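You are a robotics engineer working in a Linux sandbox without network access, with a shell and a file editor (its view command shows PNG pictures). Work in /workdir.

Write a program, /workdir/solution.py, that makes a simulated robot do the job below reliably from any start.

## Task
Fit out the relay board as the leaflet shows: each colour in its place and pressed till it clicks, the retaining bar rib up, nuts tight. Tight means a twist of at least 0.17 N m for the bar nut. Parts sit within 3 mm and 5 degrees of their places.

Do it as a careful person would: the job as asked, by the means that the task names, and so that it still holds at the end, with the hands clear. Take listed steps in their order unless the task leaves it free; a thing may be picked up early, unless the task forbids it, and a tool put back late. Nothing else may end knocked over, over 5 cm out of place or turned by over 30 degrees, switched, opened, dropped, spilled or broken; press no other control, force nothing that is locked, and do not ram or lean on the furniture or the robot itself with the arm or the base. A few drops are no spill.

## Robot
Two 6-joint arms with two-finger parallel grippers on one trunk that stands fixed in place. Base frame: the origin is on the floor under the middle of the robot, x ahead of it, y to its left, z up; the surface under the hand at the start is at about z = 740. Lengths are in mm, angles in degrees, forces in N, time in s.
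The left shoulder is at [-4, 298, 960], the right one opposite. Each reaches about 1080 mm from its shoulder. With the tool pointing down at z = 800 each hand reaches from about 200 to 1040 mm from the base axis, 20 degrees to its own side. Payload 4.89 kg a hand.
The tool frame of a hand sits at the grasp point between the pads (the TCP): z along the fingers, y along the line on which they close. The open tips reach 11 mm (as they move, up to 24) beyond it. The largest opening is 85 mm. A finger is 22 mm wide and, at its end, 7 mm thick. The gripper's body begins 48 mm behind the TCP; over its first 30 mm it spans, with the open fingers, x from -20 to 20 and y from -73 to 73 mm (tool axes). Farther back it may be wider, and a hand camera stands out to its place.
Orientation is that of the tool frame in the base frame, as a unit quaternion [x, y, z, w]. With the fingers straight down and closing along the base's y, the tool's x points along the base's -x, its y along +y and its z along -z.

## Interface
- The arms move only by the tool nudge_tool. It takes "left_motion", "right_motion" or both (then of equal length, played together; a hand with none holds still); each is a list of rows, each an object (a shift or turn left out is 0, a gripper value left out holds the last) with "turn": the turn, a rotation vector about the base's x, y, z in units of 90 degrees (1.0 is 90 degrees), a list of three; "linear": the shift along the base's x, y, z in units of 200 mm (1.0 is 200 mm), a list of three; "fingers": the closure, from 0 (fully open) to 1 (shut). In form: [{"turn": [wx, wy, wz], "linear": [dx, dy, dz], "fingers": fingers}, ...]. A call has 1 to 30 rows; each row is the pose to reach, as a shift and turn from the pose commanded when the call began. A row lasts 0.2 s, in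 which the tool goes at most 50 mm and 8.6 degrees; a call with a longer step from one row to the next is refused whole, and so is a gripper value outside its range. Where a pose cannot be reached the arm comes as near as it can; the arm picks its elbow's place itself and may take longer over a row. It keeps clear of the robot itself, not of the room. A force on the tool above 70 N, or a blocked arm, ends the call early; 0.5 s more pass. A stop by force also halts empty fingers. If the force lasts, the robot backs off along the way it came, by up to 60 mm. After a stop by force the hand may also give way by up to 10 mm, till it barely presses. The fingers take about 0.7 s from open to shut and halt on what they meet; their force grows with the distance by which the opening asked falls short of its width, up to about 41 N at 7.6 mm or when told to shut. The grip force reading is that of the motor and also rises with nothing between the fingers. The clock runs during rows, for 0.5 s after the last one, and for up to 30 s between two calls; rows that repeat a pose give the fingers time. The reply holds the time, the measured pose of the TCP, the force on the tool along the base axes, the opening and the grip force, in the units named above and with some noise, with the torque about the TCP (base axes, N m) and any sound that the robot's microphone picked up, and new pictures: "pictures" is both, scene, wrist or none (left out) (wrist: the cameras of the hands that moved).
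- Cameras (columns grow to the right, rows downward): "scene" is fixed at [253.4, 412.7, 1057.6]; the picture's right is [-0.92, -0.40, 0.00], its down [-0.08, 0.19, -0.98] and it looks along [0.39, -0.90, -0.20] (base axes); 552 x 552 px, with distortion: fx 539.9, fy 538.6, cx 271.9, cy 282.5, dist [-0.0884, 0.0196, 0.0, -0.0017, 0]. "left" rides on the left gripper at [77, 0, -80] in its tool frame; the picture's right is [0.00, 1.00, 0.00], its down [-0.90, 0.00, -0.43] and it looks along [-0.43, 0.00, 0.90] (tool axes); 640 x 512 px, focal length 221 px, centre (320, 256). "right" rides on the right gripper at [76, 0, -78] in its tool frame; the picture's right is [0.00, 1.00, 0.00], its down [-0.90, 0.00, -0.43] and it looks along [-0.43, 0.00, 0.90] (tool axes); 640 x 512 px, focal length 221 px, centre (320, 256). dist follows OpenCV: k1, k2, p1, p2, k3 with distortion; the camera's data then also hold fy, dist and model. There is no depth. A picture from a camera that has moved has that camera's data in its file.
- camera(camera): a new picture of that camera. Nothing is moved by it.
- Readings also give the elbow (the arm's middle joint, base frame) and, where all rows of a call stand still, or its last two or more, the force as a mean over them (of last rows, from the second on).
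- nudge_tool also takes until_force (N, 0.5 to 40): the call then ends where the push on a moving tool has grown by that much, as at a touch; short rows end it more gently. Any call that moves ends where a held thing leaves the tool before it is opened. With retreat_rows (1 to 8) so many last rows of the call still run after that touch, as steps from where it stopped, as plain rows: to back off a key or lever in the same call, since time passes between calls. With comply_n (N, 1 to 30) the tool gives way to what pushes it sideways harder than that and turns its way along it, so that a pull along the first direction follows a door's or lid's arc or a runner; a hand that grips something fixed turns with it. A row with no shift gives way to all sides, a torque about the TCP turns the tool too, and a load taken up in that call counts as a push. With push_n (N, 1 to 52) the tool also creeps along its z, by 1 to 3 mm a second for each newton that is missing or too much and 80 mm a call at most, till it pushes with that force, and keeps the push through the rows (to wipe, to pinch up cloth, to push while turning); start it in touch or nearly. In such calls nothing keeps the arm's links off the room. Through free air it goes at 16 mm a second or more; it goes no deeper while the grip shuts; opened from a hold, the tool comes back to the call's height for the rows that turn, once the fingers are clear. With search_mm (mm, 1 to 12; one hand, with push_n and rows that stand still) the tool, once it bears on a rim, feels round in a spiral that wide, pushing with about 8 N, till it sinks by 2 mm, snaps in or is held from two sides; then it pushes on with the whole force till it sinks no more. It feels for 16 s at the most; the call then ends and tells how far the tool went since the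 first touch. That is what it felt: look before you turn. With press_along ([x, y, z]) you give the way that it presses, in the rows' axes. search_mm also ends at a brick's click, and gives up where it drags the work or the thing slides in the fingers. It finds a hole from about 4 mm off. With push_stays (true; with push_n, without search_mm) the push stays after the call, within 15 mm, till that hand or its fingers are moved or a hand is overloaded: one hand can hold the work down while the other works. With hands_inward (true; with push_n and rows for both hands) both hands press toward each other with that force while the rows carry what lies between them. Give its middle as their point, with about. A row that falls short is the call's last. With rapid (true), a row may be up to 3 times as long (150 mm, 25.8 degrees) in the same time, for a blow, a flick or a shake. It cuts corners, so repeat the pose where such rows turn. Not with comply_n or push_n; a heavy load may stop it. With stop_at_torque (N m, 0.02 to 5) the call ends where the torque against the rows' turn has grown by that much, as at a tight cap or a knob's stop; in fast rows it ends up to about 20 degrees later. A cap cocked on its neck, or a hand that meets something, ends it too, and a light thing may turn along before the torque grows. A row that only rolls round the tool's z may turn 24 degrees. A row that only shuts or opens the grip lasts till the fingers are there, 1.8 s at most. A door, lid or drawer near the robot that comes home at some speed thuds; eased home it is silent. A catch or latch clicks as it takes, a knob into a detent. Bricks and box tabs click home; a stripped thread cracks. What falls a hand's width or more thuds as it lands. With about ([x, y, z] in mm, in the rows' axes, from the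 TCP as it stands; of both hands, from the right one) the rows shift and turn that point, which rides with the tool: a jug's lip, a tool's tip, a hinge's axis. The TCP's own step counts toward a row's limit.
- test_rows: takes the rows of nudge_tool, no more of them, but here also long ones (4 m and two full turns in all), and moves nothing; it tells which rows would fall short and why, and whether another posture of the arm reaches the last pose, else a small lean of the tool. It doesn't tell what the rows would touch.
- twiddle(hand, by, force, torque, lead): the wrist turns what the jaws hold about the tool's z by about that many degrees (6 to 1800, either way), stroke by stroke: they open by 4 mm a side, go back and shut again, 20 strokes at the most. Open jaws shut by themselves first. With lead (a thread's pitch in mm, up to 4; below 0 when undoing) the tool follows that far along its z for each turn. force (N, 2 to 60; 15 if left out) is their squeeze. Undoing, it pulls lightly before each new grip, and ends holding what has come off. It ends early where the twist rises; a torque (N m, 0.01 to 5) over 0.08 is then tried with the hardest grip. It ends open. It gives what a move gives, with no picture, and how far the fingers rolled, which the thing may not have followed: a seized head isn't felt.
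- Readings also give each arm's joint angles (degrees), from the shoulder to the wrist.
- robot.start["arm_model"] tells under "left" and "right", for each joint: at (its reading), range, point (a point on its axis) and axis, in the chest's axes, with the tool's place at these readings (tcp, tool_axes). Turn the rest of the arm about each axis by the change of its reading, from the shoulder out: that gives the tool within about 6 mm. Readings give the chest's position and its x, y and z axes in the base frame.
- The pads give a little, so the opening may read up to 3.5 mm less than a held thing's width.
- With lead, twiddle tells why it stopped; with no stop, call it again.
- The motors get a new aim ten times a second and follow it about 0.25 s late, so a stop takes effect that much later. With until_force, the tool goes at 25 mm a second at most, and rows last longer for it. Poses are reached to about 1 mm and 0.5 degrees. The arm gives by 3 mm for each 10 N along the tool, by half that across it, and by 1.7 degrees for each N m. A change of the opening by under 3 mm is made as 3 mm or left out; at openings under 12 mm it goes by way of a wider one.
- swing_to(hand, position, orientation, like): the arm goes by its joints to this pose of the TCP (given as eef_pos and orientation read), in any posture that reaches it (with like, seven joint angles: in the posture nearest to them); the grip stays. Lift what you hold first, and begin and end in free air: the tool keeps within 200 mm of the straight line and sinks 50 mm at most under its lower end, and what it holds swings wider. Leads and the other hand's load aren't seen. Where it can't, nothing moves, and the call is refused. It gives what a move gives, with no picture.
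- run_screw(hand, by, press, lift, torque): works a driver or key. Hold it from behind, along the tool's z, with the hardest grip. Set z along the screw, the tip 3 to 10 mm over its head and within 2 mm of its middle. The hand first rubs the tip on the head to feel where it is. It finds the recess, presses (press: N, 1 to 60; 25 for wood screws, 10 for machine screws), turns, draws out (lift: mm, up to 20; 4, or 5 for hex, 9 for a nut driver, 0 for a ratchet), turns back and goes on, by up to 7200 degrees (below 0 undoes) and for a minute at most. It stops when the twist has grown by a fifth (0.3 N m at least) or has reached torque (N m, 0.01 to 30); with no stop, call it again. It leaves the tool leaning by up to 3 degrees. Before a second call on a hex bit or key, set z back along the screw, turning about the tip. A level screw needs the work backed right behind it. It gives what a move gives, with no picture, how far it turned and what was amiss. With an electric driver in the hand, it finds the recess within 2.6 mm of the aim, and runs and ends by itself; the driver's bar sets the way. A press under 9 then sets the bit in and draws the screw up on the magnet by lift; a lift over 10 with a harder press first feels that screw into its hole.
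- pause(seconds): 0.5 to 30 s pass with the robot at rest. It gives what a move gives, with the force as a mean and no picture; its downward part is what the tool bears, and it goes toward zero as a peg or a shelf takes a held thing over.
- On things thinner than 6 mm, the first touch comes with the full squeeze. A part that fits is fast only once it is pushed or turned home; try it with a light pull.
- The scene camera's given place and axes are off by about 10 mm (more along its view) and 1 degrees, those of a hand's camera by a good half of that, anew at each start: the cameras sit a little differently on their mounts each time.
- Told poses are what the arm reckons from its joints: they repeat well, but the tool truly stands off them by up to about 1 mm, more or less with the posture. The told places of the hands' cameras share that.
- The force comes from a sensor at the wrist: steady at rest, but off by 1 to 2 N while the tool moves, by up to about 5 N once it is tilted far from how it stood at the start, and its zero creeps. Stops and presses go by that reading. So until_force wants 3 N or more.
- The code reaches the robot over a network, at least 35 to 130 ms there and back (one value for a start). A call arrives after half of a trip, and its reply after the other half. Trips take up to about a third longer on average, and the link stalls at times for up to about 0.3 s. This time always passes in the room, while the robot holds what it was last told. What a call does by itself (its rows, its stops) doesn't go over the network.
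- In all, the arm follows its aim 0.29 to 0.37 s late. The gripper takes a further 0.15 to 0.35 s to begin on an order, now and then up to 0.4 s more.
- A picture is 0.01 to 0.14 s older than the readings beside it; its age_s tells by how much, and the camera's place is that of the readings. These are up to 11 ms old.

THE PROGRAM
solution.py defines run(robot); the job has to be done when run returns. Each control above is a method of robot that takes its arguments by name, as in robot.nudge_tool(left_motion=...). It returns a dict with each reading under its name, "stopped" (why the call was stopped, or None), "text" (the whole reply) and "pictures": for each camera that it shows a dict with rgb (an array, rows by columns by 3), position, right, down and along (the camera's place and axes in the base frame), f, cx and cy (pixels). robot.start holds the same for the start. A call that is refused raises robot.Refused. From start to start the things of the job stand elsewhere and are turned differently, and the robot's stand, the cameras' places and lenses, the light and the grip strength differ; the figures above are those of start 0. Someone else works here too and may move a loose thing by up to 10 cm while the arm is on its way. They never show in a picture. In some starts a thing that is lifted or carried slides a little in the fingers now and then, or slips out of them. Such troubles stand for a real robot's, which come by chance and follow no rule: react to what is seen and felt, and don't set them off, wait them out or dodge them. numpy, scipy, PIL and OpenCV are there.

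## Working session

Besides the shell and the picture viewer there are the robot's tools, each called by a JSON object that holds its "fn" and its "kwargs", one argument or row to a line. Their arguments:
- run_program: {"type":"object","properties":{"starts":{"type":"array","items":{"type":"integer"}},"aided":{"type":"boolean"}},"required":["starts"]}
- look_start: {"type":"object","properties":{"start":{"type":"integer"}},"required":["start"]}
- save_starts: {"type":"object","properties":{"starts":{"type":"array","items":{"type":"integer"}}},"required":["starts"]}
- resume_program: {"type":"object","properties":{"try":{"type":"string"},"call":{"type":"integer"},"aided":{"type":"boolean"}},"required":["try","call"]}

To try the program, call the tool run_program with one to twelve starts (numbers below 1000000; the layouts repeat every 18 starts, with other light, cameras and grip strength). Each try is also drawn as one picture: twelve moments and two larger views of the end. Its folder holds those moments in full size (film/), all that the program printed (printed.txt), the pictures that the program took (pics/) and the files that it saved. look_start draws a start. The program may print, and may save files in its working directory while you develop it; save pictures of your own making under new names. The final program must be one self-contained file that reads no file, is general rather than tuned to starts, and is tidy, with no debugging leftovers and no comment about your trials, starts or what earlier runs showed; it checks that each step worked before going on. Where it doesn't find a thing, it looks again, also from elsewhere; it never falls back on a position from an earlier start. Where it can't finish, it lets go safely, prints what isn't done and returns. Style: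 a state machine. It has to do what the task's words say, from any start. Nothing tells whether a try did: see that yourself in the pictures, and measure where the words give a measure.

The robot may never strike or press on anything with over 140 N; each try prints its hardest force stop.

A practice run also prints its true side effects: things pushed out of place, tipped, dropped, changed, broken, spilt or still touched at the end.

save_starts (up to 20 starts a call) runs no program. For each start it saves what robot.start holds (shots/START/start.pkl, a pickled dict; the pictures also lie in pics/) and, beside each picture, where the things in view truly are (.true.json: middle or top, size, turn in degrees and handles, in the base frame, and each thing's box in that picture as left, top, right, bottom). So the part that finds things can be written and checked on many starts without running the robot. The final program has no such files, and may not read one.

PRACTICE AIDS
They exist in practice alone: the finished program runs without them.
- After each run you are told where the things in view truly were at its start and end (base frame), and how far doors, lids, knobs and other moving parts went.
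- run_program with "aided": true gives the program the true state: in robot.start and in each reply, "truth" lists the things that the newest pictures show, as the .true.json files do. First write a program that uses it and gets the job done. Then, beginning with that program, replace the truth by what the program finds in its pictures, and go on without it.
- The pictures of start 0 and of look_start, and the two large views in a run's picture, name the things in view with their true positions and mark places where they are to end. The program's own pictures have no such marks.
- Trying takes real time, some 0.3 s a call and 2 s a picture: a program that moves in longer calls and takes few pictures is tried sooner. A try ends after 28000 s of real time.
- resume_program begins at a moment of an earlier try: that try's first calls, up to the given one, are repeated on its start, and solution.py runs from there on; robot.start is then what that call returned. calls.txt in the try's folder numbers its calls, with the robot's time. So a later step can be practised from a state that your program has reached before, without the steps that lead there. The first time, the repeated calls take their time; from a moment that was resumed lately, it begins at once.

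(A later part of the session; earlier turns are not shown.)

```bash
cd /workdir && cat dev/src/60_plan.py dev/src/65_grips.py
```

```text
# ---------------------------------------------------------------------------------- planning

SLACK = 2.0


class Space:
    """Heights over the table and the walls round it: tells where the hand and the arm fit."""

    def __init__(self, table, heights, walls, open_top=None):
        self.table, self.heights, self.walls, self.open_top = table, heights, walls, open_top
        self.level = origin(table)[2]
        self.grown = {}

    def cells(self, points):
        """Points in the table's frame, and the cells under them."""
        local = place(invert(self.table), points)
        cells = np.clip(np.round(local[..., :2] - MAP_LOW).astype(int), 0, MAP_SIZE - 1)
        return local, (cells[..., 0], cells[..., 1])

    def room(self, points):
        """How far sets of points keep from other things, and from the edges of the open top."""
        cells = self.cells(points)[1]
        return [cv2.distanceTransform(free.astype(np.uint8), cv2.DIST_L2, 5)[cells].min(-1)
                for free in (self.heights <= 3, self.open_top)]

    def clearance(self, points):
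        """How far sets of points keep above things; less than zero where they reach into them."""
        local, cells = self.cells(points)
        return (local[..., 2] - self.heights[cells]).min(-1)

    def levels_near(self, spot):
        """The levels of the faces near a spot, from the lowest up."""
        heights = self.heights[self.cells(spot + circle(8))[1]]
        return self.level + np.unique([heights.min(), heights.max()])

    def heights_within(self, radius):
        """The greatest height within a radius of each cell."""
        if radius not in self.grown:
            grown = self.heights
            for _ in range(int(radius // 5)):
                grown = cv2.dilate(grown, disc(5))
            self.grown[radius] = cv2.dilate(grown, disc(radius % 5))
        return self.grown[radius]

    def holds(self, points, radius, headroom):
        """Whether all points of a set (the last axis but one) keep their distance."""
        local, cells = self.cells(points)
        above = local[..., 2] > self.heights_within(radius)[cells] + headroom
        inside = (local[..., 1] > self.walls[0] + radius) & (local[..., 1] < self.walls[1] - radius)
        return (above & inside).all(-1)

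    def admits(self, arm, poses, opening, margin, load=None, slack=0.0):
        """Which tool poses the arm can take, with a margin round the fingers and their load."""
        if len(poses) == 0:
            return np.zeros(0, bool)
        fingers, body = hand_points(round(opening))
        headroom = 1.4 if margin < 8 else margin
        _, good, links = arm.solve(poses, slack)
        good[good] = self.holds(links[good], 50 - slack, 58 - slack)
        tests = [(body, margin + 4, min(margin + 3, 10)), (fingers, margin, headroom)]
        for points, radius, above in tests + ([] if load is None else [(load, margin, headroom)]):
            for stride in (13, 1):
                for some in np.array_split(np.flatnonzero(good), len(good) // 300 + 1):
                    good[some] = self.holds(place(poses[some], points[::stride]), radius, above)
        return good


def route(arm, space, start, goal, openings, load=None):
    """Rows for a free way between two poses: up, across as low as will do, and down."""
    def raised(pose, height):
        return shift(z=max(space.level + height - origin(pose)[2], 0)) @ pose

    def across(first, second):
        poses = arm.trace(first, second, 12, 5)
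        carried = [hand_points(round(opening))[0][::13] for opening in openings]
        lowest = place(poses, np.vstack(carried + ([] if load is None else [load[::5]])))[..., 2].min()
        ends = np.minimum(*[length((origin(poses) - origin(end))[:, :2]) for end in (start, goal)]) < 30
        return lowest > space.level + PILLAR.size[2] + 3 and all(
            space.admits(arm, some, opening, margin, load, SLACK).all()
            for opening in openings for some, margin in ((poses[ends], 1), (poses[~ends], 12)))

    def rows(*keys):
        keys = [start, *keys, goal]
        legs = [arm.trace(a, b, 45 if 0 < k < len(keys) - 2 else 28)
                for k, (a, b) in enumerate(zip(keys, keys[1:])) if not np.allclose(a, b)]
        return np.concatenate(legs) if legs else goal[None]

    heights = (75, 85, 95, 105, 115, 125, 140, 170, 210, 270)
    for via_hub in (False, True):
        for height in heights:
            first, last = raised(start, height), raised(goal, height)
            upright = np.concatenate([arm.trace(start, first, 10), arm.trace(last, goal, 10)])
            _, good, links = arm.solve(upright, SLACK)
            if not good.all() or not space.holds(links + Z * 200, 42, 0).all():
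                continue
            if not via_hub and across(first, last):
                return rows(first, last)
            for pull in (0.8, 0.6) if via_hub else ():
                middle = arm.blend(first, last, [0.5])[0]
                hub = upright_near(arm, middle, pull, space.level + height)
                if across(first, hub) and across(hub, last):
                    return rows(first, hub, last)
    return None


def upright_near(arm, pose, pull, height):
    """A pose with the tool straight down, drawn in from a given pose toward the arm's middle."""
    out = origin(pose) - arm.shoulder
    ahead = unit(unit(out * [1, 1, 0]) + (1 - pull) * 2 * X)
    spot = arm.shoulder + ahead * max(pull * length(out[:2]), 450)
    roll = -arm.side * arm.solve(pose)[0][5]
    bearing = math.degrees(math.atan2(ahead[1], ahead[0]) - math.asin(
        arm.offset / length((spot - arm.shoulder)[:2])))
    return shift(spot[0], spot[1], height) @ turn(Z, bearing + roll) @ DOWN


def viewpoints(arm, target, *ranges):
    """Tool poses that show a target in the free part of the picture, with the distance, yaw, pitch
    and roll of each."""
    distance, yaw, pitch, roll = grid(*ranges)
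    tools = turn(Z, yaw) @ turn(X, roll) @ turn(Y, -pitch) @ DOWN
    spots = origin(arm.mount) + distance[:, None] * unit(np.array([-0.2, 0.0, 1.0]))
    return shift(*target) @ tools @ shift(*-spots.T), distance, yaw, pitch, roll


# ------------------------------------------------------------------------------------- grips
# A grip is the pose of the tool in the frame of the part that it holds.

HOVER = 48.0             # how far above a grip the hand stops to look
ROOMY, NARROW, TIGHT = (8.0, 3.0), (5.0, 2.0), (3.0, 1.0)    # gap to each pad, and margin round it
IN_SOCKET = (4.0, 1.5)


class Grips(NamedTuple):
    poses: np.ndarray
    widths: np.ndarray       # between the pads
    tips: np.ndarray         # the corners of the fingertips
    costs: np.ndarray

    def only(self, some):
        return Grips(*(values[some] for values in self))

    def over_table(self, pose):
        """Which grips keep the hand off the table with the part in a pose, and their costs then."""
        body = np.vstack([np.vstack(solid) for solid in body_solids(0) + [camera_solid()]])
        tools = pose @ self.poses
        able = (place(pose, self.tips)[..., 2].min(1) > 2.2) & (lean(tools) < 72)
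        able[able] = (tools[able, 2, :3] @ body.T).min(1) + tools[able, 2, 3] > 6.5
        return able, self._replace(costs=self.costs + (lean(tools) / 30) ** 2).only(able)


def faces_of(kind):
    """The pairs of faces by which a part can be held: a frame between them, with y along the
    line on which the fingers close, the faces' half extents along its x and z, and their gap."""
    x, y, top = kind.size
    body, half = shift(z=(kind.grip_from + top) / 2), (top - kind.grip_from) / 2
    if kind.round:
        return [(body @ turn(Z, angle), 4.0, half, y) for angle in range(0, 360, 15)]
    if kind is BAR:
        rib, edges = (body, half, y), (shift(z=5) @ turn(X, 180), 5.0, BAR_WIDTH)
        flats = [(shift(z=top / 2) @ turn(X, angle), y / 2, top) for angle in (90, 270)]
        span = complex((BAR_WIDTH + y) / 2, -top)    # from a corner of the rib to the plate's far corner
        corners = shift(0, (BAR_WIDTH - y) / 4, top / 2) @ turn(X, np.angle(span, deg=True))
        slants = [(side @ corners @ shift(z=-5.5), 5.0, abs(span)) for side in BAR.turns]
        return [(shift(along) @ face @ turn(Z, angle), 11.0, half, gap)
                for face, half, gap in [rib, edges] + flats + slants
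                for along in range(-45, 46, 15) for angle in (0, 180)]
    return ([(body @ turn(Z, angle), x / 2, half, y) for angle in (0, 180)]
            + [(body @ turn(Z, angle), y / 2, half, x) for angle in (90, 270)]
            + [(shift(z=top / 2) @ turn(X, angle), x / 2 - 2, y / 2 - 2, top + 0.5)
               for angle in (90, 270)])


@functools.cache
def grips_of(kind):
    """Every grip in which enough of the pads bears on a part."""
    groups = []
    tilt, aside, depth = grid(np.arange(0.0, 360, 5), (-19, -14, -9, -6, -3, 0, 3, 6, 9, 14, 19),
                              np.arange(-12, 22, 1.0))
    tips = turn(Y, tilt) @ shift(aside, 0, depth)
    for face, half_x, half_z, width in faces_of(kind):
        x, z = grid(*[(np.arange(8) - 3.5) / 4 * min(half, 22) for half in (half_x, half_z)])
        on_pad = place(invert(tips), np.c_[x, 0 * x, z])
        covered = ((abs(on_pad[..., 0]) < 11) & (on_pad[..., 2] < 0)).mean(1)
        area = 4 * min(half_x, 22) * min(half_z, 22)
        bearing = np.minimum(covered * area / min(area, 330), 1)
        corners = place(tips, rectangle(11, width / 2 + 7.5))
        good = bearing > 0.28
        if kind is BAR:
            good &= (corners[..., 2].min(1) > 1 - half_z) & (abs(tilt - 180) <= 30)
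        costs = (25 * (1 - bearing) ** 2 + 0.25 * abs(aside) + 0.1 * abs(origin(face)[0])
                 + 4 * (width > kind.size[1] + 1))
        groups.append((face @ tips[good] @ shift(z=-tip_reach(width)), np.full(good.sum(), width),
                       place(face, corners[good]), costs[good]))
    return Grips(*map(np.concatenate, zip(*groups)))


def fitting_grips(kind):
    """The grips, straight from above, in which a part is fitted."""
    return kind.turns @ shift(z=kind.tips + tip_reach(kind.size[1])) @ DOWN


def tipping_grips(progress):
    """Where the shut fingers are on the bar as it lay rib down, from when they begin to tip it (0)
    to when they have done (1): their edge bears on the plate beside the rib, and follows it round."""
    angle, radius = math.radians(10 + 60 * progress), 14.1 - 0.6 * progress
    tool = shift(0, 18 + radius * math.sin(angle), 14 - radius * math.cos(angle) - tip_reach(0))
    return np.concatenate([BAR.turns @ tool @ turn(Z, angle) for angle in (90, -90)])


def tipped():
    """For each of those grips, the pose in which the bar then lies on an edge, in the same frame."""
    return np.concatenate([BAR.turns @ shift(0, 15.85, 1.1) @ turn(X, 61)] * 2)


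def ways_to_rest(kind, pose):
    """How a part that lies in a pose may be let go on the table, the handiest way first."""
    if kind is BAR:
        return [kind.standing(turn(X, roll)) for roll in (0, 55, 180)]   # from 55 it settles rib up
    rests = [rest for rest, _ in kind.rests]
    if pose[2, 2] < -0.5 and len(rests) > 2:
        rests[1] = shift(z=3) @ kind.standing(turn(Y, -100))             # it settles on its side
    return rests


def onward_grips(kind, rest):
    """The ways in which a part that rests in a given way is easily fitted or turned, each as the
    grips that it takes one after the other, and their width."""
    x, y, top = kind.size
    if kind is BAR and rest[2, 2] < 0:
        by_upper_edge = shift(0, -7, top / 2) @ turn(X, -90) @ turn(Z, [0, 0, 180, 180])
        return np.stack([tipping_grips(1), tipped() @ by_upper_edge @ shift(z=-tip_reach(top))], 1), top
    if kind is BAR:
        return invert(rest) @ kind.rests[0][0] @ fitting_grips(kind)[:, None], y
    if rest[2, 2] > 0.9:
        return fitting_grips(kind)[::4 if kind.round else 1, None], y
    if rest[2, 2] < -0.9:
        tips, width = kind.turns[::4 if kind.round else 1] @ shift(z=top - 10.5) @ turn(Y, -45), y
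    else:
        thickness, width = (x, y) if abs(rest[2, 0]) > 0.7 else (y, x)
        upper_side = turn(Z, [math.degrees(math.atan2(rest[2, 1], rest[2, 0]))])
        tips = upper_side @ shift(7.5 - thickness / 2, 0, top / 2 + 1) @ turn(Y, -120)
    return tips[:, None] @ shift(z=-tip_reach(width)), width


def lean(poses):
    """How far tools are from pointing straight down."""
    return np.degrees(np.arccos(np.clip(-poses[..., 2, 2], -1, 1)))


def effort(arm, poses, start):
    """A cost for going to poses from a given one, and for straining the arm there."""
    joints, good, _ = arm.solve(poses)
    travel = abs(joints - arm.solve(start)[0]) @ [0.03, 0.03, 0.03, 0.02, 0.02, 0.012]
    spare = np.minimum(joints - arm.limits[:, 0], arm.limits[:, 1] - joints)
    return np.where(good, travel + 5 * ramp(spare, 18, 0).sum(-1), np.inf)


def admitted(costs, admits, limit=1):
    """The indices of the cheapest few candidates that pass a test."""
    order, passed = np.argsort(costs)[:np.isfinite(costs).sum()], []
    for start in range(0, len(order), 150):
        some = order[start:start + 150]
        passed += list(some[admits(some)])
        if len(passed) >= limit:
            break
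    return passed[:limit]


def hover(tools, height=HOVER):
    """Poses above those of a grip; the way down keeps the part between the fingers."""
    across = tools[..., :3, 1]
    up = unit(Z - across * across[..., 2:])
    return shift(*np.moveaxis(height * up, -1, 0)) @ tools


@dataclass
class Plan:
    """How to take a part, and where to put it: in its place, or on the table for another grip."""
    grip: np.ndarray
    width: float
    room: tuple
    rest: np.ndarray         # how the part is to stand on the table, if it goes there
    target: np.ndarray
    final: bool
    stroke: np.ndarray = None        # the way of the shut fingers, if the part is only tipped

    @property
    def opening(self):
        return self.width + 2 * self.room[0]


class Planner:
    """Finds grips for one part, and spots to put it down, among everything else."""

    def __init__(self, arm, space, kind):
        self.arm, self.space, self.kind = arm, space, kind

    def takes(self, tools, width, room):
        """Which tool poses leave room to come down open, to shut and to look from above."""
        opening, margin = width + 2 * room[0], room[1]
        good = self.space.admits(self.arm, tools, opening, margin)
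        good[good] = self.space.admits(self.arm, tools[good], width, margin)
        for rise in (0, 35):
            above = shift(z=rise) @ hover(tools[good])
            good[good] = self.space.admits(self.arm, above, opening, margin)
        return good

    def plan(self, pose, goal, rooms):
        """The shortest way on for a part; without a goal it is only moved aside."""
        ways = [functools.partial(self.by_way_of_table, pose, rest)
                for rest in ways_to_rest(self.kind, pose)]
        if goal is not None:
            rib_down = self.kind is BAR and pose[2, 2] < 0
            ways.insert(0, functools.partial(self.tipping, pose) if rib_down
                        else functools.partial(self.direct, pose, goal))
        return next(filter(None, (way(room) for way in ways for room in rooms)), None)

    def direct(self, pose, goal, room):
        grips, width = fitting_grips(self.kind), self.kind.size[1]
        tools = pose @ grips
        costs = effort(self.arm, tools, self.arm.pose)
        costs[lean(tools) > (9 if self.kind is BAR else 3)] = np.inf
        for k in admitted(costs, lambda some: self.takes(tools[some], width, room), 3):
            target = self.fitting_pose(goal, grips[k], tools[k])
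            if target is not None:
                return Plan(grips[k], width, room, self.kind.rests[0][0], target, True)
        return None

    def fitting_pose(self, goal, grip, start):
        """Of the like poses of a part in its place, the one that suits a grip best."""
        targets = goal @ self.kind.turns
        tools = targets @ grip
        costs = effort(self.arm, tools, start)
        if self.kind is NUT:         # the wrist needs room to roll either way
            costs += abs(self.arm.solve(tools)[0][:, 5]) / 10
        if self.kind is PILLAR:      # no finger is to come between it and a relay
            costs += 60 * abs(tools[:, :3, 1] @ goal[:3, 1])
        best = admitted(costs, lambda some: self.takes(tools[some], self.kind.size[1], IN_SOCKET))
        return targets[best[0]] if best else None

    def tipping(self, pose, room):
        """A plan to tip the bar onto an edge, where it lies rib down on bare table."""
        grips, ends, targets = tipping_grips(0), tipping_grips(1), pose @ tipped()
        if lean(pose @ grips[0]) > 6 or BAR.middle(pose)[2] > self.space.level + 10:
            return None
        costs = effort(self.arm, pose @ ends, self.arm.pose)
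        costs[self.space.room(place(targets, BAR.shape.surface))[0] < 2 * room[1]] = np.inf
        for k in admitted(costs, lambda some: self.takes(pose @ grips[some], 0, room)
                          & self.takes(pose @ ends[some], 0, room), 4):
            if self.by_way_of_table(targets[k], ways_to_rest(BAR, pose)[1], NARROW):
                stroke = np.array([tipping_grips(progress)[k] for progress in np.linspace(0, 1, 13)])
                return Plan(grips[k], 0.0, (0.0, room[1]), None, targets[k], False, stroke)
        return None

    def askew(self, pose):
        """A plan in which the fingers come down askew to a part, and turn it square as they shut."""
        middle = shift(*self.kind.middle(pose))
        for angle in (0, 4, -4, 8, -8, 12, -12, 16, -16, 21, -21):
            squared = middle @ turn(Z, angle) @ invert(middle) @ pose
            plan = self.plan(squared, None, [(2 + abs(angle) / 6, TIGHT[1])])
            if plan:
                back = invert(squared) @ pose
                return replace(plan, grip=invert(back) @ plan.grip, rest=plan.rest @ back,
                               target=plan.target @ back)
        return None

    def by_way_of_table(self, pose, rest, room):
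        _, grips = grips_of(self.kind).over_table(shift(z=-self.space.level) @ pose)
        rests = rest @ self.kind.turns[:1 if abs(rest[2, 2]) > 0.9 else None]
        slopes = abs(rests[:, 2, :3] @ grips.poses[:, :3, 1].T)          # of the line between the pads
        way, pick = np.nonzero(slopes < (0.7 if self.kind is BAR else 0.1))
        able, (poses, widths, tips, costs) = grips.only(pick).over_table(rests[way])
        rests, tools = rests[way[able]], pose @ poses
        costs += effort(self.arm, tools, self.arm.pose)
        if self.kind is BAR and room != TIGHT:       # a shallow grip on the rib is the last resort
            costs[tips[..., 2].mean(1) > 9] = np.inf

        def takes(some):
            good = np.zeros(len(some), bool)
            for width in np.unique(widths[some]):
                same = widths[some] == width
                good[same] = self.takes(tools[some[same]], width, room)
            return good

        for _ in range(8):
            best = admitted(costs, takes)
            if not best:
                return None
            rest, grip, width = rests[best[0]], poses[best[0]], widths[best[0]]
            target = self.spot(rest, grip, width, pose @ grip)
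            if target is not None:
                return Plan(grip, width, room, rest, target, False)
            alike = abs((rests @ poses - rest @ grip)[:, :3, :3]).max((1, 2)) < 0.01
            costs[alike | (costs < costs[best[0]])] = np.inf
        return None

    def spot(self, rest, grip, width, start):
        """A pose on bare table for a held part, from which it can be taken on."""
        kind, space = self.kind, self.space
        ways, next_width = onward_grips(kind, rest)
        x, y, yaw = grid(np.arange(-200, 180, 20), np.arange(-400, 400, 20), np.arange(0, 360, 15))
        poses = space.table @ shift(x, y) @ turn(Z, yaw) @ rest
        outline = kind.shape.probes if kind is BAR else kind.shape.corners
        room, inland = space.room(place(poses, outline))
        poses, room, inland = (some[(room > 12) & (inland > 32)] for some in (poses, room, inland))
        costs = (effort(self.arm, poses @ grip, start)
                 + np.min([effort(self.arm, poses @ way[-1], start) for way in ways], 0)
                 + 12 * ramp(room, 42, 12) + 10 * ramp(inland, 120, 32)
                 + length(origin(poses) - origin(start)) / 50
                 + length(origin(poses) - origin(space.table)) / 120)

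        def takes(some):
            good = self.takes(poses[some] @ grip, width, ROOMY)
            good[good] = np.any([np.all([self.takes(poses[some[good]] @ next_grip, next_width, ROOMY)
                                         for next_grip in way], 0) for way in ways], 0)
            return good

        best = admitted(costs, takes)
        return poses[best[0]] if best else None
```

```bash
cd /workdir && cat dev/src/50_parts.py dev/src/52_fit.py dev/src/45_colour.py
```

```text
# ------------------------------------------------------------------------------------- parts
# A part's frame lies on the middle of its underside as it is fitted: z up, and y across its
# wide side.

def prism(outline, low, high):
    return outline + Z * low, outline + Z * high


class Shape:
    """Convex solids, each either in the part's own colour or in some other."""

    def __init__(self, own, other=()):
        self.solids = list(own) + list(other)
        self.own = np.arange(len(self.solids)) < len(own)
        self.corners = np.vstack([np.vstack(solid) for solid in self.solids])
        self.middle = (self.corners.min(0) + self.corners.max(0)) / 2
        self.radius = length(self.corners - self.middle).max()
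        self.planes, edges = [], []
        for low, high in self.solids:
            outward = unit(np.cross(np.roll(low, -1, 0) - low, Z))
            self.planes.append((np.vstack([outward, -Z, Z]),
                                np.r_[dot(outward, low), -low[0, 2], high[0, 2]]))
            for k in range(len(low)):
                for a, b, faces in ((low[k - 1], low[k], (outward[k - 1], -Z)),
                                    (high[k - 1], high[k], (outward[k - 1], Z)),
                                    (low[k], high[k], (outward[k - 1], outward[k]))):
                    count = round(length(b - a) / max(2.0, self.radius / 30))
                    edges += [(a + (b - a) * (n + 0.5) / count, unit(b - a), *faces)
                              for n in range(count)]
        self.edges = np.array(edges)
        self.surface = np.vstack([skin(*solid, 3.0) for solid in self.solids])
        self.probes = np.vstack([self.corners, self.surface[::len(self.surface) // 60]])

    def cast(self, eye, points):
        """Where the rays from an eye through points first meet the shape (1 is at the point),
        and which solid they meet."""
        depths = []
        for normals, offsets in self.planes:
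            rate = (points - eye) @ normals.T + 1e-9
            reach = (offsets - normals @ eye) / rate
            enter = np.where(rate < 0, reach, -np.inf).max(1)
            depths.append(np.where(enter < np.where(rate > 0, reach, np.inf).min(1), enter, np.inf))
        return np.min(depths, 0), np.argmin(depths, 0)

    def mirrored(self, eye, points, solids):
        """Where the rays from an eye go that are mirrored at points on given solids."""
        normals, rays = np.zeros(points.shape), unit(points - eye)
        for k, (outward, offsets) in enumerate(self.planes):
            normals[solids == k] = outward[(points[solids == k] @ outward.T - offsets).argmax(1)]
        return rays - 2 * dot(rays, normals)[:, None] * normals

    def visible_edges(self, eye):
        """Points on the outline and on the sharp edges that an eye sees, and their directions."""
        points, along, first, second = np.moveaxis(self.edges, 1, 0)
        facing = np.array([dot(eye - points, first), dot(eye - points, second)]) > 0
        drawn = (facing[0] != facing[1]) | facing.all(0) & (dot(first, second) < 0.5)
        drawn[drawn] = self.cast(eye, points[drawn])[0] > 1 - 0.4 / length(eye - self.middle)
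        return points[drawn], along[drawn]


@dataclass(eq=False)
class Kind:
    name: str
    shape: Shape
    size: tuple          # width along x and y of what the fingers hold, and the height of its top
    grip_from: float     # the height at which that begins
    tips: float          # the height of the fingertips on it while it is fitted
    rating: float        # what a true sighting of it is rated at the least
    round: bool = False
    reversible: bool = False

    def middle(self, pose):
        return place(pose, self.shape.middle[None])[..., 0, :]

    def rests(self):
        """The poses in which it can rest on a level face, with its middle over the origin, and
        for each the turn after which it looks the same."""
        ways = [(X, 0, 180), (Y, -90, 360), (X, 90, 360), (X, 180, 180)]
        if self.round:
            ways = [(X, 0, 0), (Y, -90, 180)] if self.reversible else [(X, 0, 0), ways[1], (X, 180, 0)]
        return [(self.standing(turn(axis, angle)), period) for axis, angle, period in ways]

    def standing(self, attitude):
        """Its pose in an attitude on a level face, with its middle over the origin."""
        pose = attitude @ shift(*-self.shape.middle)
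        return shift(z=-place(pose, self.shape.corners)[:, 2].min()) @ pose

    def turns(self):
        """The turns about its own z after which it looks the same."""
        return turn(Z, np.arange(0.0, 360, 15 if self.round else 180))

    def readings(self, pose):
        """The poses that a sighting may stand for: either end of a reversible part is a top."""
        if not self.reversible:
            return [pose]
        ways = [pose, pose @ shift(z=self.size[2]) @ turn(X, 180)]
        return sorted((way for way in ways if way[2, 2] > -0.6), key=lambda way: -way[2, 2])


def block(width, depth, low, high):
    return prism(rectangle(width / 2, depth / 2), low, high)


def hole(diameter, depth, x=0.0):
    return prism(circle(diameter / 2, sides=8) + X * x, -0.05, depth + 0.05)


BAR_WIDTH, PLATE_THICKNESS = 24.0, 5.0
RELAY = Kind('relay', Shape([block(21, 28, 7, 40.5)], [block(17, 23.5, 0, 7)]),
             size=(21.0, 28.0, 40.5), grip_from=7.0, tips=19.0, rating=1.08)
FUSE = Kind('fuse', Shape([block(13, 25, 7, 26.5)], [block(9.5, 20, 0, 7)]),
            size=(13.0, 25.0, 26.5), grip_from=7.0, tips=12.0, rating=1.0)
TERMINAL = Kind('terminal', Shape([block(16, 23, 7, 23.5), block(11, 20, 0, 7)],
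                                  [block(11.1, 15, 1, 6), block(3.4, 19, 23, 23.55)]),
                size=(16.0, 23.0, 23.5), grip_from=7.0, tips=11.0, rating=0.85)
PILLAR = Kind('pillar', Shape([prism(circle(8), 0, 45)], [hole(6.6, 45)]),
              size=(16.0, 16.0, 45.0), grip_from=0.0, tips=24.0, rating=0.95,
              round=True, reversible=True)
NUT = Kind('nut', Shape([prism(circle(12.2), 5, 16), prism(circle(8), 0, 5)], [hole(5.4, 16)]),
           size=(24.4, 24.4, 16.0), grip_from=5.0, tips=3.0, rating=0.8, round=True)
BAR = Kind('bar', Shape([block(240, BAR_WIDTH, 0, PLATE_THICKNESS),
                         block(140, 14, PLATE_THICKNESS, 14)],
                        [hole(8, PLATE_THICKNESS, x) for x in (-108, 108)]),
           size=(140.0, 14.0, 14.0), grip_from=PLATE_THICKNESS, tips=7.0, rating=0.85)
SLAB = Shape([prism(rectangle(*BOARD_HALF), -BOARD_HEIGHT, 0)])
BOARD_SHAPE = Shape(SLAB.solids
                    + [prism(rectangle(*s.half) + s.centre, 0, RIM_HEIGHT) for s in SOCKETS]
                    + [prism(circle(3.5, sides=8) + stud, 0, STUD_HEIGHT) for stud in STUDS])


@dataclass(eq=False)
class Step:
    """A part that the leaflet asks for, and its place on the board."""
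    name: str
    kind: Kind
    colour: str
    place: np.ndarray
    entry: float         # how far above its place it first meets the board

    def __str__(self):
        return f'{self.colour} {self.kind.name} {self.name}'


def leaflet():
    """The leaflet's steps, in their order."""
    plugs = ([(RELAY, colour) for colour in ('orange', 'blue', 'blue', 'orange')]
             + [(FUSE, colour) for colour in ('red', 'yellow', 'brown')]
             + [(TERMINAL, colour) for colour in ('green', 'green', 'grey', 'green')])
    steps = [Step('in ' + socket.name, kind, colour,
                  shift(*socket.centre) @ turn(Z, 90 * (kind is RELAY)), RIM_HEIGHT)
             for socket, (kind, colour) in zip(SOCKETS, plugs)]
    studs = list(zip(('on the left stud', 'on the right stud'), STUDS))
    steps += [Step(name, PILLAR, 'white', shift(*stud), STUD_HEIGHT) for name, stud in studs]
    level = PILLAR.size[2]
    steps += [Step('on the pillars', BAR, 'metal', shift(STUDS[0][0], 0, level) @ turn(Z, 90),
                   STUD_HEIGHT - level)]
    level += PLATE_THICKNESS
    return steps + [Step(name, NUT, 'black', shift(*stud + Z * level), STUD_HEIGHT - level)
                    for name, stud in studs]


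# ---------------------------------------------------------------------- finding parts in views

class Match:
    """Rates poses of a part against one view, by edges and by colours.  What is visible is
    worked out once, so the poses must be near the one that is given."""

    # What the part's colour, and any colour but the table's, count for: round the part, on its
    # other solids and on its own.
    COLOUR_WEIGHTS = np.array([[-1.0, -0.4], [-0.5, 1.0], [1.0, 0.0]])

    def __init__(self, view, kind, colour, pose):
        self.view, self.maps, self.tones = view, view.part_maps(colour), view.tones()
        shape = kind.shape
        eye = place(invert(pose), view.eye[None])[0]
        points, along = shape.visible_edges(eye)
        seen = view.sees(place(pose, points))
        self.edges = points[seen]
        run = (view.project(place(pose, self.edges + along[seen]))
               - view.project(place(pose, self.edges)))
        self.across = 0.8 * unit(run)[:, ::-1] * [1, -1]
        self.edge_weights = length(run) / max(length(run).sum(), 1e-9)

        ahead = unit(shape.middle - eye)
        first = unit(np.cross(ahead, np.eye(3)[abs(ahead).argmin()] if kind is not BAR else X))
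        axes = np.array([first, np.cross(ahead, first)])
        flat = (shape.corners - eye) @ axes.T * (
            length(shape.middle - eye) / ((shape.corners - eye) @ ahead))[:, None]
        steps = [np.arange(low - 5, high + 5, 2.2) for low, high in zip(flat.min(0), flat.max(0))]
        points = shape.middle + np.stack(grid(*steps), -1) @ axes
        depth, solid = shape.cast(eye, points)
        hit = np.isfinite(depth)
        points[hit] = eye + (points[hit] - eye) * depth[hit, None]
        near = ndimage.binary_dilation(hit.reshape(len(steps[0]), -1), iterations=2).ravel()
        seen = near & view.sees(place(pose, points))
        self.share = (hit & seen).sum() / hit.sum()
        if kind is BAR:          # where it mirrors the table, its colour tells nothing
            seen &= ~hit | (shape.mirrored(eye, points, solid) @ pose[2, :3] > 0)
        self.points = points[seen]
        role = (1 * hit + (hit & shape.own[solid]))[seen]
        self.weights = self.COLOUR_WEIGHTS[role].ravel() / max((role > 0).sum(), 1)

    def edge_strength(self, poses):
        pixels = self.view.project(place(poses, self.edges))
        step = length(sample(self.tones, pixels + self.across)
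                      - sample(self.tones, pixels - self.across))
        return step / (step + 0.1) @ self.edge_weights

    def colour_fit(self, poses):
        values = sample(self.maps, self.view.project(place(poses, self.points)))
        return values.reshape(poses.shape[:-2] + (-1,)) @ self.weights

    def __call__(self, poses):
        return self.edge_strength(poses) + 0.7 * self.colour_fit(poses)


def rate(matches, poses):
    """The mean rating of poses over several views, each by how much of the part it shows."""
    return sum(match.share * match(poses) for match in matches) / max(
        sum(match.share for match in matches), 0.3)


def refine(views, kind, colour, pose, spread, axes=np.eye(4), rounds=9, ground=None):
    """Search round a pose for the best one that rests on the ground, if that is given.  The
    spread tells how far to shift along the given axes and to turn about them."""
    random = np.random.default_rng(0)
    free = np.flatnonzero(spread)
    pivot = shift(*kind.middle(pose) - origin(axes)) @ axes
    count = 30 + 25 * len(free)
    prop = 17 if kind is BAR else 8      # how high something that is not in the ground may hold it up

    def moved(values):
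        change = np.zeros(values.shape[:-1] + (6,))
        change[..., free] = values
        return pivot @ shift(*change.T[:3]) @ spin(change[..., 3:]) @ invert(pivot) @ pose

    def merit(poses):
        gap = 0.0 if ground is None else ground.clearance(place(poses, kind.shape.probes))
        return rate(matches, poses) - 0.1 * np.maximum(-gap, 0) - 0.3 * ramp(gap - prop, 0, 20)

    mean, cover = np.zeros(len(free)), np.diag(np.square(spread)[free]).astype(float)
    for step in range(rounds):
        if step % 3 == 0:
            matches = [Match(view, kind, colour, moved(mean)) for view in views]
        values = np.vstack([mean, random.multivariate_normal(mean, cover, count)])
        best = values[np.argsort(-merit(moved(values)))[:count // 7]]
        cover = 0.25 * cover + 0.75 * (best - mean).T @ (best - mean) / len(best)
        mean = best.mean(0)
    return moved(mean), float(merit(moved(mean)))


def best_fit(fits):
    return max(fits, key=lambda fit: fit[1], default=(None, 0.0))


def flat_guesses(views, kind, colour, spot):
    """Poses of a part that rests flat near a spot, the best rated first."""
    x, y = grid(*[np.arange(-6.0, 7, 2)] * 2)
    guesses = []
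    for rest, period in kind.rests:
        for yaw in np.arange(0, max(period, 1), 15):
            pose = shift(*spot) @ turn(Z, yaw) @ rest
            ratings = rate([Match(view, kind, colour, pose) for view in views], shift(x, y) @ pose)
            best = ratings.argmax()
            guesses.append((shift(x[best], y[best]) @ pose, ratings[best]))
    return [pose for pose, _ in sorted(guesses, key=lambda guess: -guess[1])]


def refine_flat(views, kind, colour, pose, distance, angle, rounds=9):
    """Refine the pose of a part that rests flat."""
    turning = 0 if kind.round and abs(pose[2, 2]) > 0.9 else angle
    return refine(views, kind, colour, pose, (distance, distance, 0, 0, 0, turning), rounds=rounds)


def refine_freely(views, kind, colour, pose, distance, angle, ground, rounds=9):
    """Refine the pose of a part that may lie at any slant."""
    angles = (angle, angle / 6, angle / 6) if kind is BAR else (angle, angle, angle * (not kind.round))
    return refine(views, kind, colour, pose, (distance,) * 3 + angles, pose, rounds, ground)


def fit_flat(views, kind, colour, spot):
    """The best pose of a part that rests flat near a spot, and its rating."""
    pose, _ = best_fit(refine_flat(views[:2], kind, colour, guess, 1.5, 6, 4)
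                       for guess in flat_guesses(views[:2], kind, colour, spot)[:5])
    return refine_flat(views, kind, colour, pose, 0.8, 2, 6)


def fit_freely(views, kind, colour, spot, ground):
    """The best pose of a part that lies anyhow on the ground near a spot, and its rating."""
    guesses = [guess for level in ground.levels_near(spot)
               for guess in flat_guesses(views[:3], kind, colour, np.r_[spot[:2], level])[:6]]
    pose, _ = best_fit(refine_freely(views[:3], kind, colour, guess, 3, 13, ground)
                       for guess in guesses)
    return refine_freely(views, kind, colour, pose, 1, 4, ground)


# ----------------------------------------------------------------------------------- colours

HUES = {'red': 3.0, 'brown': 22.0, 'orange': 24.0, 'yellow': 45.0, 'green': 110.0, 'blue': 221.0}
TABLE_COLOUR = np.array([0.878, 1.0, 0.905])


def ramp(value, zero, one):
    return np.clip((value - zero) / (one - zero), 0, 1)


def chroma(rgb):
    """Hue and colourfulness as a complex number; glare changes neither."""
    red, green, blue = np.moveaxis(rgb, -1, 0)
    return red - (green + blue) / 2 + 0.866j * (green - blue)


class Palette:
    """Tells colours apart in the light of the day, which the table round the board shows."""

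    def __init__(self, views, board):
        x, y = grid(np.arange(-200.0, 170, 8), np.arange(-300.0, 300, 8))
        points = place(board, np.c_[x, y, 0 * x - BOARD_HEIGHT][(abs(x) > 95) | (abs(y) > 150)])
        table = np.median(np.vstack([sample(view.rgb, view.project(points[view.sees(points)]))
                                     for view in views]), 0)
        self.white = (table / TABLE_COLOUR).astype(np.float32)

    def likeness(self, rgb, colour):
        """How much each pixel looks like a colour, from 0 to 1."""
        rgb = rgb / self.white
        light, colourful = rgb.mean(-1), chroma(rgb)
        tint = colourful / (light + 0.01)
        noise = 0.008 / (light + 0.02)
        if colour == 'table':
            off = abs(tint - chroma(TABLE_COLOUR) / TABLE_COLOUR.mean())
            return ramp(off - noise, 0.075, 0.035) * ramp(light, 0.22, 0.36)
        if colour == 'white':
            return ramp(abs(tint - (0.065 + 0.085j)), 0.095, 0.05) * ramp(light, 0.35, 0.55)
        if colour not in HUES:
            dark, bright = {'black': (-1, 0.72), 'grey': (0.5, 1.7), 'metal': (0.35, 9)}[colour]
            return (ramp(abs(tint) - noise, 0.08, 0.035) * ramp(light - dark, 0, 0.15)
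                    * ramp(bright - light, 0, 0.15))
        off = abs(wrap(np.degrees(np.angle(colourful)) - HUES[colour]))
        like = ramp(off, 15, 8) * ramp(abs(tint), 0.17, 0.28)
        vivid = ramp(np.maximum(abs(tint) / 0.85, abs(colourful) / 0.66), 0.88, 1.1)
        return like * {'orange': vivid, 'brown': 1 - vivid}.get(colour, 1)
```

```bash
cd /workdir && cat dev/src/20_arm.py; cat dev/t48.py; cat dev/t42.py; cat dev/rv.py; cat dev/rebuild.py
```

```text
# -------------------------------------------------------------------------------------- arms

FULL_OPENING = 85.0
SHOULDER_BULK = ((0, 153), (260, 230))   # balls that the wrist keeps out of: how far down, and radius


def tip_reach(opening):
    """How far the fingertips reach beyond the TCP; the fingers ride on 57.5 mm links."""
    return math.sqrt(57.5 ** 2 - (opening / 2 - 5.7) ** 2) - 33.2


def finger_solids(opening):
    """The pads and their backs, each as the two outlines that it lies between."""
    inner, tip = opening / 2, tip_reach(opening)

    def section(half_x, near, far, z):
        return rectangle(half_x, (far - near) / 2, z) + Y * (inner + (near + far) / 2)

    solids = [(section(11, 0, 7.5, tip), section(11, 0, 7.5, tip - 38)),
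              (section(8, 5, 8, tip - 14), section(13.5, 2, 20, tip - 42))]
    return solids + [(a * [1, -1, 1], b * [1, -1, 1]) for a, b in solids]


def body_solids(opening):
    """The finger links, the gripper's body and the plug of its lead."""
    inner, tip = opening / 2, tip_reach(opening)
    link = (rectangle(19.5, 15.5, tip - 41) + Y * (inner + 16.5), rectangle(19.5, 30, -90) + Y * 39)
    return [link, (link[0] * [1, -1, 1], link[1] * [1, -1, 1]),
            (rectangle(20, 30, -48), rectangle(30, 36, -78)),
            (circle(39, -78, 12), circle(40, -150, 12)),
            (rectangle(14, 15, -82) - 43 * X, rectangle(14, 15, -122) - 43 * X)]


def camera_solid():
    """The hand camera's case, with room for how differently it may sit."""
    seat = shift(77, 0, -80) @ turn(Y, -25.5)
    return place(seat, rectangle(15, 15, 2)), place(seat, rectangle(15, 15, -38))


@functools.cache
def hand_points(opening):
    """Points all over the fingers, and all over the rest of the hand."""
    return (np.vstack([skin(*solid, 2.5) for solid in finger_solids(opening)]),
            np.vstack([skin(*solid, 8.0) for solid in body_solids(opening) + [camera_solid()]]))


class Arm:
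    """One arm: its kinematics, its last readings and its motion."""

    def __init__(self, robot, hand):
        self.robot, self.hand = robot, hand
        model = robot.start['arm_model'][hand]
        points, axes = np.array(model['point']), np.array(model['axis'])
        self.chest = frame(*np.array(robot.start['chest axes']), robot.start['chest position'])
        self.side = 1.0 if hand == 'right' else -1.0
        self.shoulder = place(self.chest, points[:1])[0]
        self.upper_arm = length(np.cross(points[3] - points[1], axes[1]))
        self.forearm = length(np.cross(points[4] - points[3], axes[1]))
        self.wrist_width = (points[5] - points[4]) @ axes[1]
        self.wrist_length = length(np.cross(points[6] - points[5], axes[6]))
        self.tool_length = (np.array(model['tcp']) - points[5]) @ np.array(model['tool_axes'][2])
        self.offset = (points[5] - points[0]) @ axes[1]
        self.limits = np.array(model['range'])[[0, 1, 3, 4, 5, 6]] + [3.0, -3.0]
        self.limits[2, 0], self.limits[4] = -20.0, (22.0, 146.0)
        self.missed = []         # poses that the arm has fallen short of
        self.heard_snap = False
        self.read(robot.start)
        picture = robot.start['pictures'][hand]
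        camera = frame(picture['right'], picture['down'], picture['along'], picture['position'])
        self.told_mount = invert(self.pose) @ camera
        self.mount = self.told_mount.copy()

    # readings

    def read(self, reply):
        self.reply = reply
        self.pose = shift(*reply[self.hand + '_eef_pos'])
        self.pose[:3, :3] = Rotation.from_quat(reply[self.hand + '_orientation']).as_matrix()
        self.opening = reply[self.hand + '_opening']
        self.heard_snap |= any(line.startswith('heard') and 'snap' in line
                               for line in reply.get('text', '').splitlines())
        return reply

    def view(self):
        """The hand camera's picture in the last reply."""
        picture = self.reply['pictures'][self.hand]
        axes = np.c_[picture['right'], picture['down'], picture['along']]
        tool = self.pose.copy()
        tool[:3, :3] = Rotation.from_matrix(axes @ self.told_mount[:3, :3].T).as_matrix()
        return View(picture, tool, self.mount, self.opening)

    # kinematics

    def wrist_axes(self, position, direction):
        """The wrist's centre, the axis of the pitch joints and the axis of joint 5."""
        centre = position - self.tool_length * direction
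        out = centre - self.shoulder
        radius = np.maximum(length(out[..., :2]), abs(self.offset) + 1)
        bearing = np.arctan2(out[..., 1], out[..., 0]) - np.arcsin(self.offset / radius)
        pitch_axis = np.stack([-np.sin(bearing), np.cos(bearing), 0 * bearing], -1)
        return centre, pitch_axis, unit(np.cross(pitch_axis, direction))

    def solve(self, pose, slack=0.0):
        """Joint angles, whether the arm can take them, and points along the links.  Poses that are
        only passed through are given some slack, so that there is a way back from any pose."""
        direction = pose[..., :3, 2]
        centre, pitch_axis, back = self.wrist_axes(origin(pose), direction)
        ahead = np.cross(pitch_axis, Z)
        wrist_2 = centre + self.wrist_length * back
        wrist_1 = wrist_2 - self.wrist_width * pitch_axis
        out, up = dot(wrist_1 - self.shoulder, ahead), (wrist_1 - self.shoulder)[..., 2]
        cosine = (out ** 2 + up ** 2 - self.upper_arm ** 2 - self.forearm ** 2) / (
            2 * self.upper_arm * self.forearm)
        bend = np.arccos(np.clip(cosine, -1, 1))
        lift = np.arctan2(out, up) - np.arctan2(
            self.forearm * np.sin(bend), self.upper_arm + self.forearm * np.cos(bend))
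        roll = np.arctan2(dot(np.cross(back, pose[..., :3, 0]), direction),
                          dot(back, pose[..., :3, 0]))
        joints = np.degrees(np.stack([
            self.side * np.arctan2(ahead[..., 1], ahead[..., 0]), lift, bend,
            lift + bend + np.arctan2(-back[..., 2], -dot(back, ahead)),
            np.arccos(np.clip(self.side * dot(pitch_axis, direction), -1, 1)),
            self.side * roll], -1))
        elbow = wrist_1 - self.forearm * (np.sin(lift + bend)[..., None] * ahead
                                          + np.cos(lift + bend)[..., None] * Z)
        ends = [(elbow, wrist_1 + 25 * unit(wrist_1 - elbow), 9),
                (wrist_1 - 45 * self.side * pitch_axis, wrist_2, 5),
                (wrist_2 + 30 * back, centre - 10 * back, 5),
                (centre - 45 * direction, centre + 70 * direction, 4)]
        links = np.concatenate([np.linspace(*link, axis=-2) for link in ends], -2)
        good = (((joints > self.limits[:, 0] - slack) & (joints < self.limits[:, 1] + slack)).all(-1)
                & (np.hypot(out, up) < self.upper_arm + self.forearm - 1 + slack))
        for drop, radius in SHOULDER_BULK:
            good &= length(links[..., 9:, :] - self.shoulder + drop * Z).min(-1) > radius - slack
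        for missed in () if slack else self.missed:
            good &= (abs(pose - missed)[..., :3, :] > [0.2, 0.2, 0.2, 40]).any((-1, -2))
        return joints, good, links

    def blend(self, first, second, fractions):
        """Poses between two poses: straight for the TCP, and even for the last joint."""
        t = np.asarray(fractions, float)[:, None]
        position = origin(first) * (1 - t) + origin(second) * t
        axis = np.cross(first[:3, 2], second[:3, 2])
        angle = math.degrees(math.atan2(length(axis), first[:3, 2] @ second[:3, 2]))
        direction = turn(unit(axis), angle * t[:, 0])[:, :3, :3] @ first[:3, 2]
        rolls = self.solve(np.array([first, second]))[0][:, 5]
        roll = np.radians(self.side * (rolls[0] * (1 - t) + rolls[1] * t))
        back = self.wrist_axes(position, direction)[2]
        x_axis = np.cos(roll) * back + np.sin(roll) * np.cross(direction, back)
        return frame(x_axis, np.cross(direction, x_axis), direction, position)

    def trace(self, first, second, step, angle=7.5):
        """The poses after the first up to the second, in steps no longer than those given."""
        fine = self.blend(first, second, np.linspace(0, 1, 13))
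        sweep = 12 * max(length(turn_between(a, b)) for a, b in zip(fine, fine[1:]))
        count = max(math.ceil(max(length(origin(second) - origin(first)) / step, sweep / angle)), 1)
        return self.blend(first, second, np.arange(1, count + 1) / count)

    # motion

    def call(self, poses, fingers=None, **options):
        """One call of nudge_tool; the poses count from the pose that was last read."""
        rows = [{'linear': ((origin(pose) - origin(self.pose)) / 200).tolist(),
                 'turn': (turn_between(self.pose, pose) / 90).tolist()} for pose in poses]
        if fingers is not None:
            rows = [dict(row, fingers=fingers) for row in rows]
        return self.read(self.robot.nudge_tool(**{self.hand + '_motion': rows}, **options))

    def make_sure_of(self, pose):
        if length(origin(self.pose) - origin(pose)) > 9 or length(turn_between(self.pose, pose)) > 6:
            self.missed.append(pose)
            raise Trouble('a move fell short')

    def follow(self, poses, opening=None, look=False):
        """Go through poses, a row for each.  With look, come to rest and return a view."""
        poses = list(poses) + [poses[-1]] * (2 if look else 0)
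        fingers = None if opening is None else closure(opening)
        while poses:
            count = len(poses) if len(poses) <= 23 else min(22, len(poses) - 4)
            batch, poses = poses[:count], poses[count:]
            options = {'pictures': 'wrist'} if look and not poses else {}
            reply = self.call(batch, fingers, **options)
            if reply['stopped']:
                raise Trouble('a move was stopped: ' + reply['stopped'])
            self.make_sure_of(batch[-1])
        return self.view() if look else None

    def move(self, pose, step=12.0, **options):
        """A straight move."""
        return self.follow(self.trace(self.pose, pose, step), **options)

    def set_fingers(self, opening):
        self.call([self.pose] * 3, closure(opening))

    def feel(self, pose, step, force):
        """Go toward a pose until something is met, and tell whether that happened."""
        poses = self.trace(self.pose, pose, max(step, length(origin(pose) - origin(self.pose)) / 29))
        stop = self.call(poses, until_force=force)['stopped']
        if stop and 'force on the tool changed' not in stop:
            raise Trouble('a move was stopped: ' + stop)
        if not stop:
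            self.make_sure_of(pose)
        return bool(stop)

    def feel_round(self, width, force):
        """Feel round in a spiral for the way in, and follow it down till a force bears."""
        self.call([self.pose] * 5, push_n=force, press_along=[0, 0, -1], search_mm=width)

    def twiddle(self, angle, torque, lead):
        """Turn a nut stroke by stroke.  Tell whether the twist rose to the torque, and the angle."""
        reply = self.robot.twiddle(hand=self.hand, by=angle, force=15, torque=torque, lead=lead)
        self.read(reply)
        return 'rose to the torque' in (reply['stopped'] or ''), reply.get('fingers rolled', 0.0)


def closure(opening):
    return float(np.interp(opening, [0, 17.1, 27.9, 42, 63.9, FULL_OPENING],
                           [1, 0.8, 0.67, 0.5, 0.25, 0]))
from t35 import *
import itertools
k=0
for s in (264,265,267,270,271,273):
    run=f'036_start{s}'; R=views(run); arm=b0=None
    for st,g in itertools.groupby(R,key=lambda r:r['state']):
        g=list(g)
        if st!='search' or g[0]['step'][0]!='bar': continue
        ts=[t for r in g for t in (r['truth'] or []) if t['name']=='retaining bar']
        if not ts or not 30<ts[0]['tilt']<170: continue
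        k+=1
        if k%2!=int(sys.argv[1]): continue
        t=ts[0]; b,ground=ground_of(g[0]); out=[]
        where=footprint(rectangle(175,400))
        for gg in (g[:3],g[3:14]):
            if not gg: continue
            vs=b.screen([mkview(r) for r in gg],'metal'); p,r=find_bar(vs,ground,where)
            out.append('none' if p is None else f"{np.degrees(np.arccos(p[2,2])):.0f} {r:.2f} e{length(BAR.middle(p)-t['centre']):.0f}")
        print(s,g[0]['n'],len(g),t['tilt'],place(invert(b.table),np.array([t['centre']]))[0].round(),out,flush=True)
from rv import *
import os,core
runs=sorted(d for d in os.listdir('/workdir/runs') if os.path.exists(f'/workdir/runs/{d}/views.pkl') and d[:3]>='025')
for run in runs[int(sys.argv[1])::2]:
    R=[]
    with open(f'/workdir/runs/{run}/views.pkl','rb') as f:
        try:
            while True:
                R.append(pickle.load(f))
                if R[-1]['parts']: break
        except EOFError: continue
    first=R[-1]; s=int(run.split('start')[1]); hand='right' if origin(first['board'])[1]<0 else 'left'
    ts=[t for r in R for t in (r['truth'] or []) if t['name']=='retaining bar']
    if not ts: continue
    arm=mkarm(s,hand); arm.mount=first['mount']; b=Bench(arm,first['board'])
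    vs=[mkview(r,arm.mount) for r in R if r['state'] in('confirm_board','calibrate_camera','map_table')]
    b.draw_map(vs); t0=time.time()
    p,r=find_bar(vs,b.ground(),b.map.open_top); t=ts[0]
    tilt=np.degrees(np.arccos(np.clip(p[2,2],-1,1)))
    print(run[:3],run[9:],'true',t['tilt'],f'fit {tilt:.0f} {r:.2f}',(BAR.middle(p)-t['centre']).round(0),'<<<<' if abs(tilt-t['tilt'])>8 else '',f'{time.time()-t0:.0f}s',flush=True)
from data import *
import types
def views(run):
    out=[]
    with open(f'/workdir/runs/{run}/views.pkl','rb') as f:
        while True:
            try: out.append(pickle.load(f))
            except EOFError: return out
def mkview(r,mount=None):
    pic=dict(r['picture'],rgb=cv2.imdecode(r['png'],1)[...,::-1])
    v=View(pic,r['tool'],r['mount'] if mount is None else mount,r['opening'])
    if r['white'] is not None:
        v.palette=Palette.__new__(Palette); v.palette.white=r['white']
    return v
def mkarm(s,hand='right'):
    return Arm(types.SimpleNamespace(start=pickle.load(open(f'/workdir/shots/{s%18}/start.pkl','rb'))),hand)
KINDS={k.name:k for k in (RELAY,FUSE,TERMINAL,PILLAR,NUT,BAR)}
from rv import *
from stuck import picture
def rebuild(run,upto,hook=None):
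    R=views(run); s=int(run.split('start')[1])
    first=next(r for r in R if r['parts']); hand='right' if origin(first['board'])[1]<0 else 'left'
    arm=mkarm(s,hand); arm.mount=first['mount']; b=Bench(arm,first['board'])
    b.draw_map([mkview(r,arm.mount) for r in R if r['state'] in('confirm_board','calibrate_camera','map_table')])
    old=[]
    for r in R[first['n']:upto+1]:
        new=[Part(KINDS[k],c,p,flat,fitted) for k,c,p,flat,fitted,held in r['parts']]
        b.parts=old
        for p in old:
            if not p.fitted and not any(q.kind is p.kind and length(q.middle-p.middle)<6 for q in new) and r['state']!='search': b.pick_up(p)
        b.held=None; b.parts=old=new
        arm.pose=r['tool']; b.notice(mkview(r))
        if hook: hook(r,arm,b)
    part=r['part'] and min(b.parts,key=lambda p:length(p.middle-KINDS[r['part'][0]].middle(r['part'][2])))
    return arm,b,part,R
```

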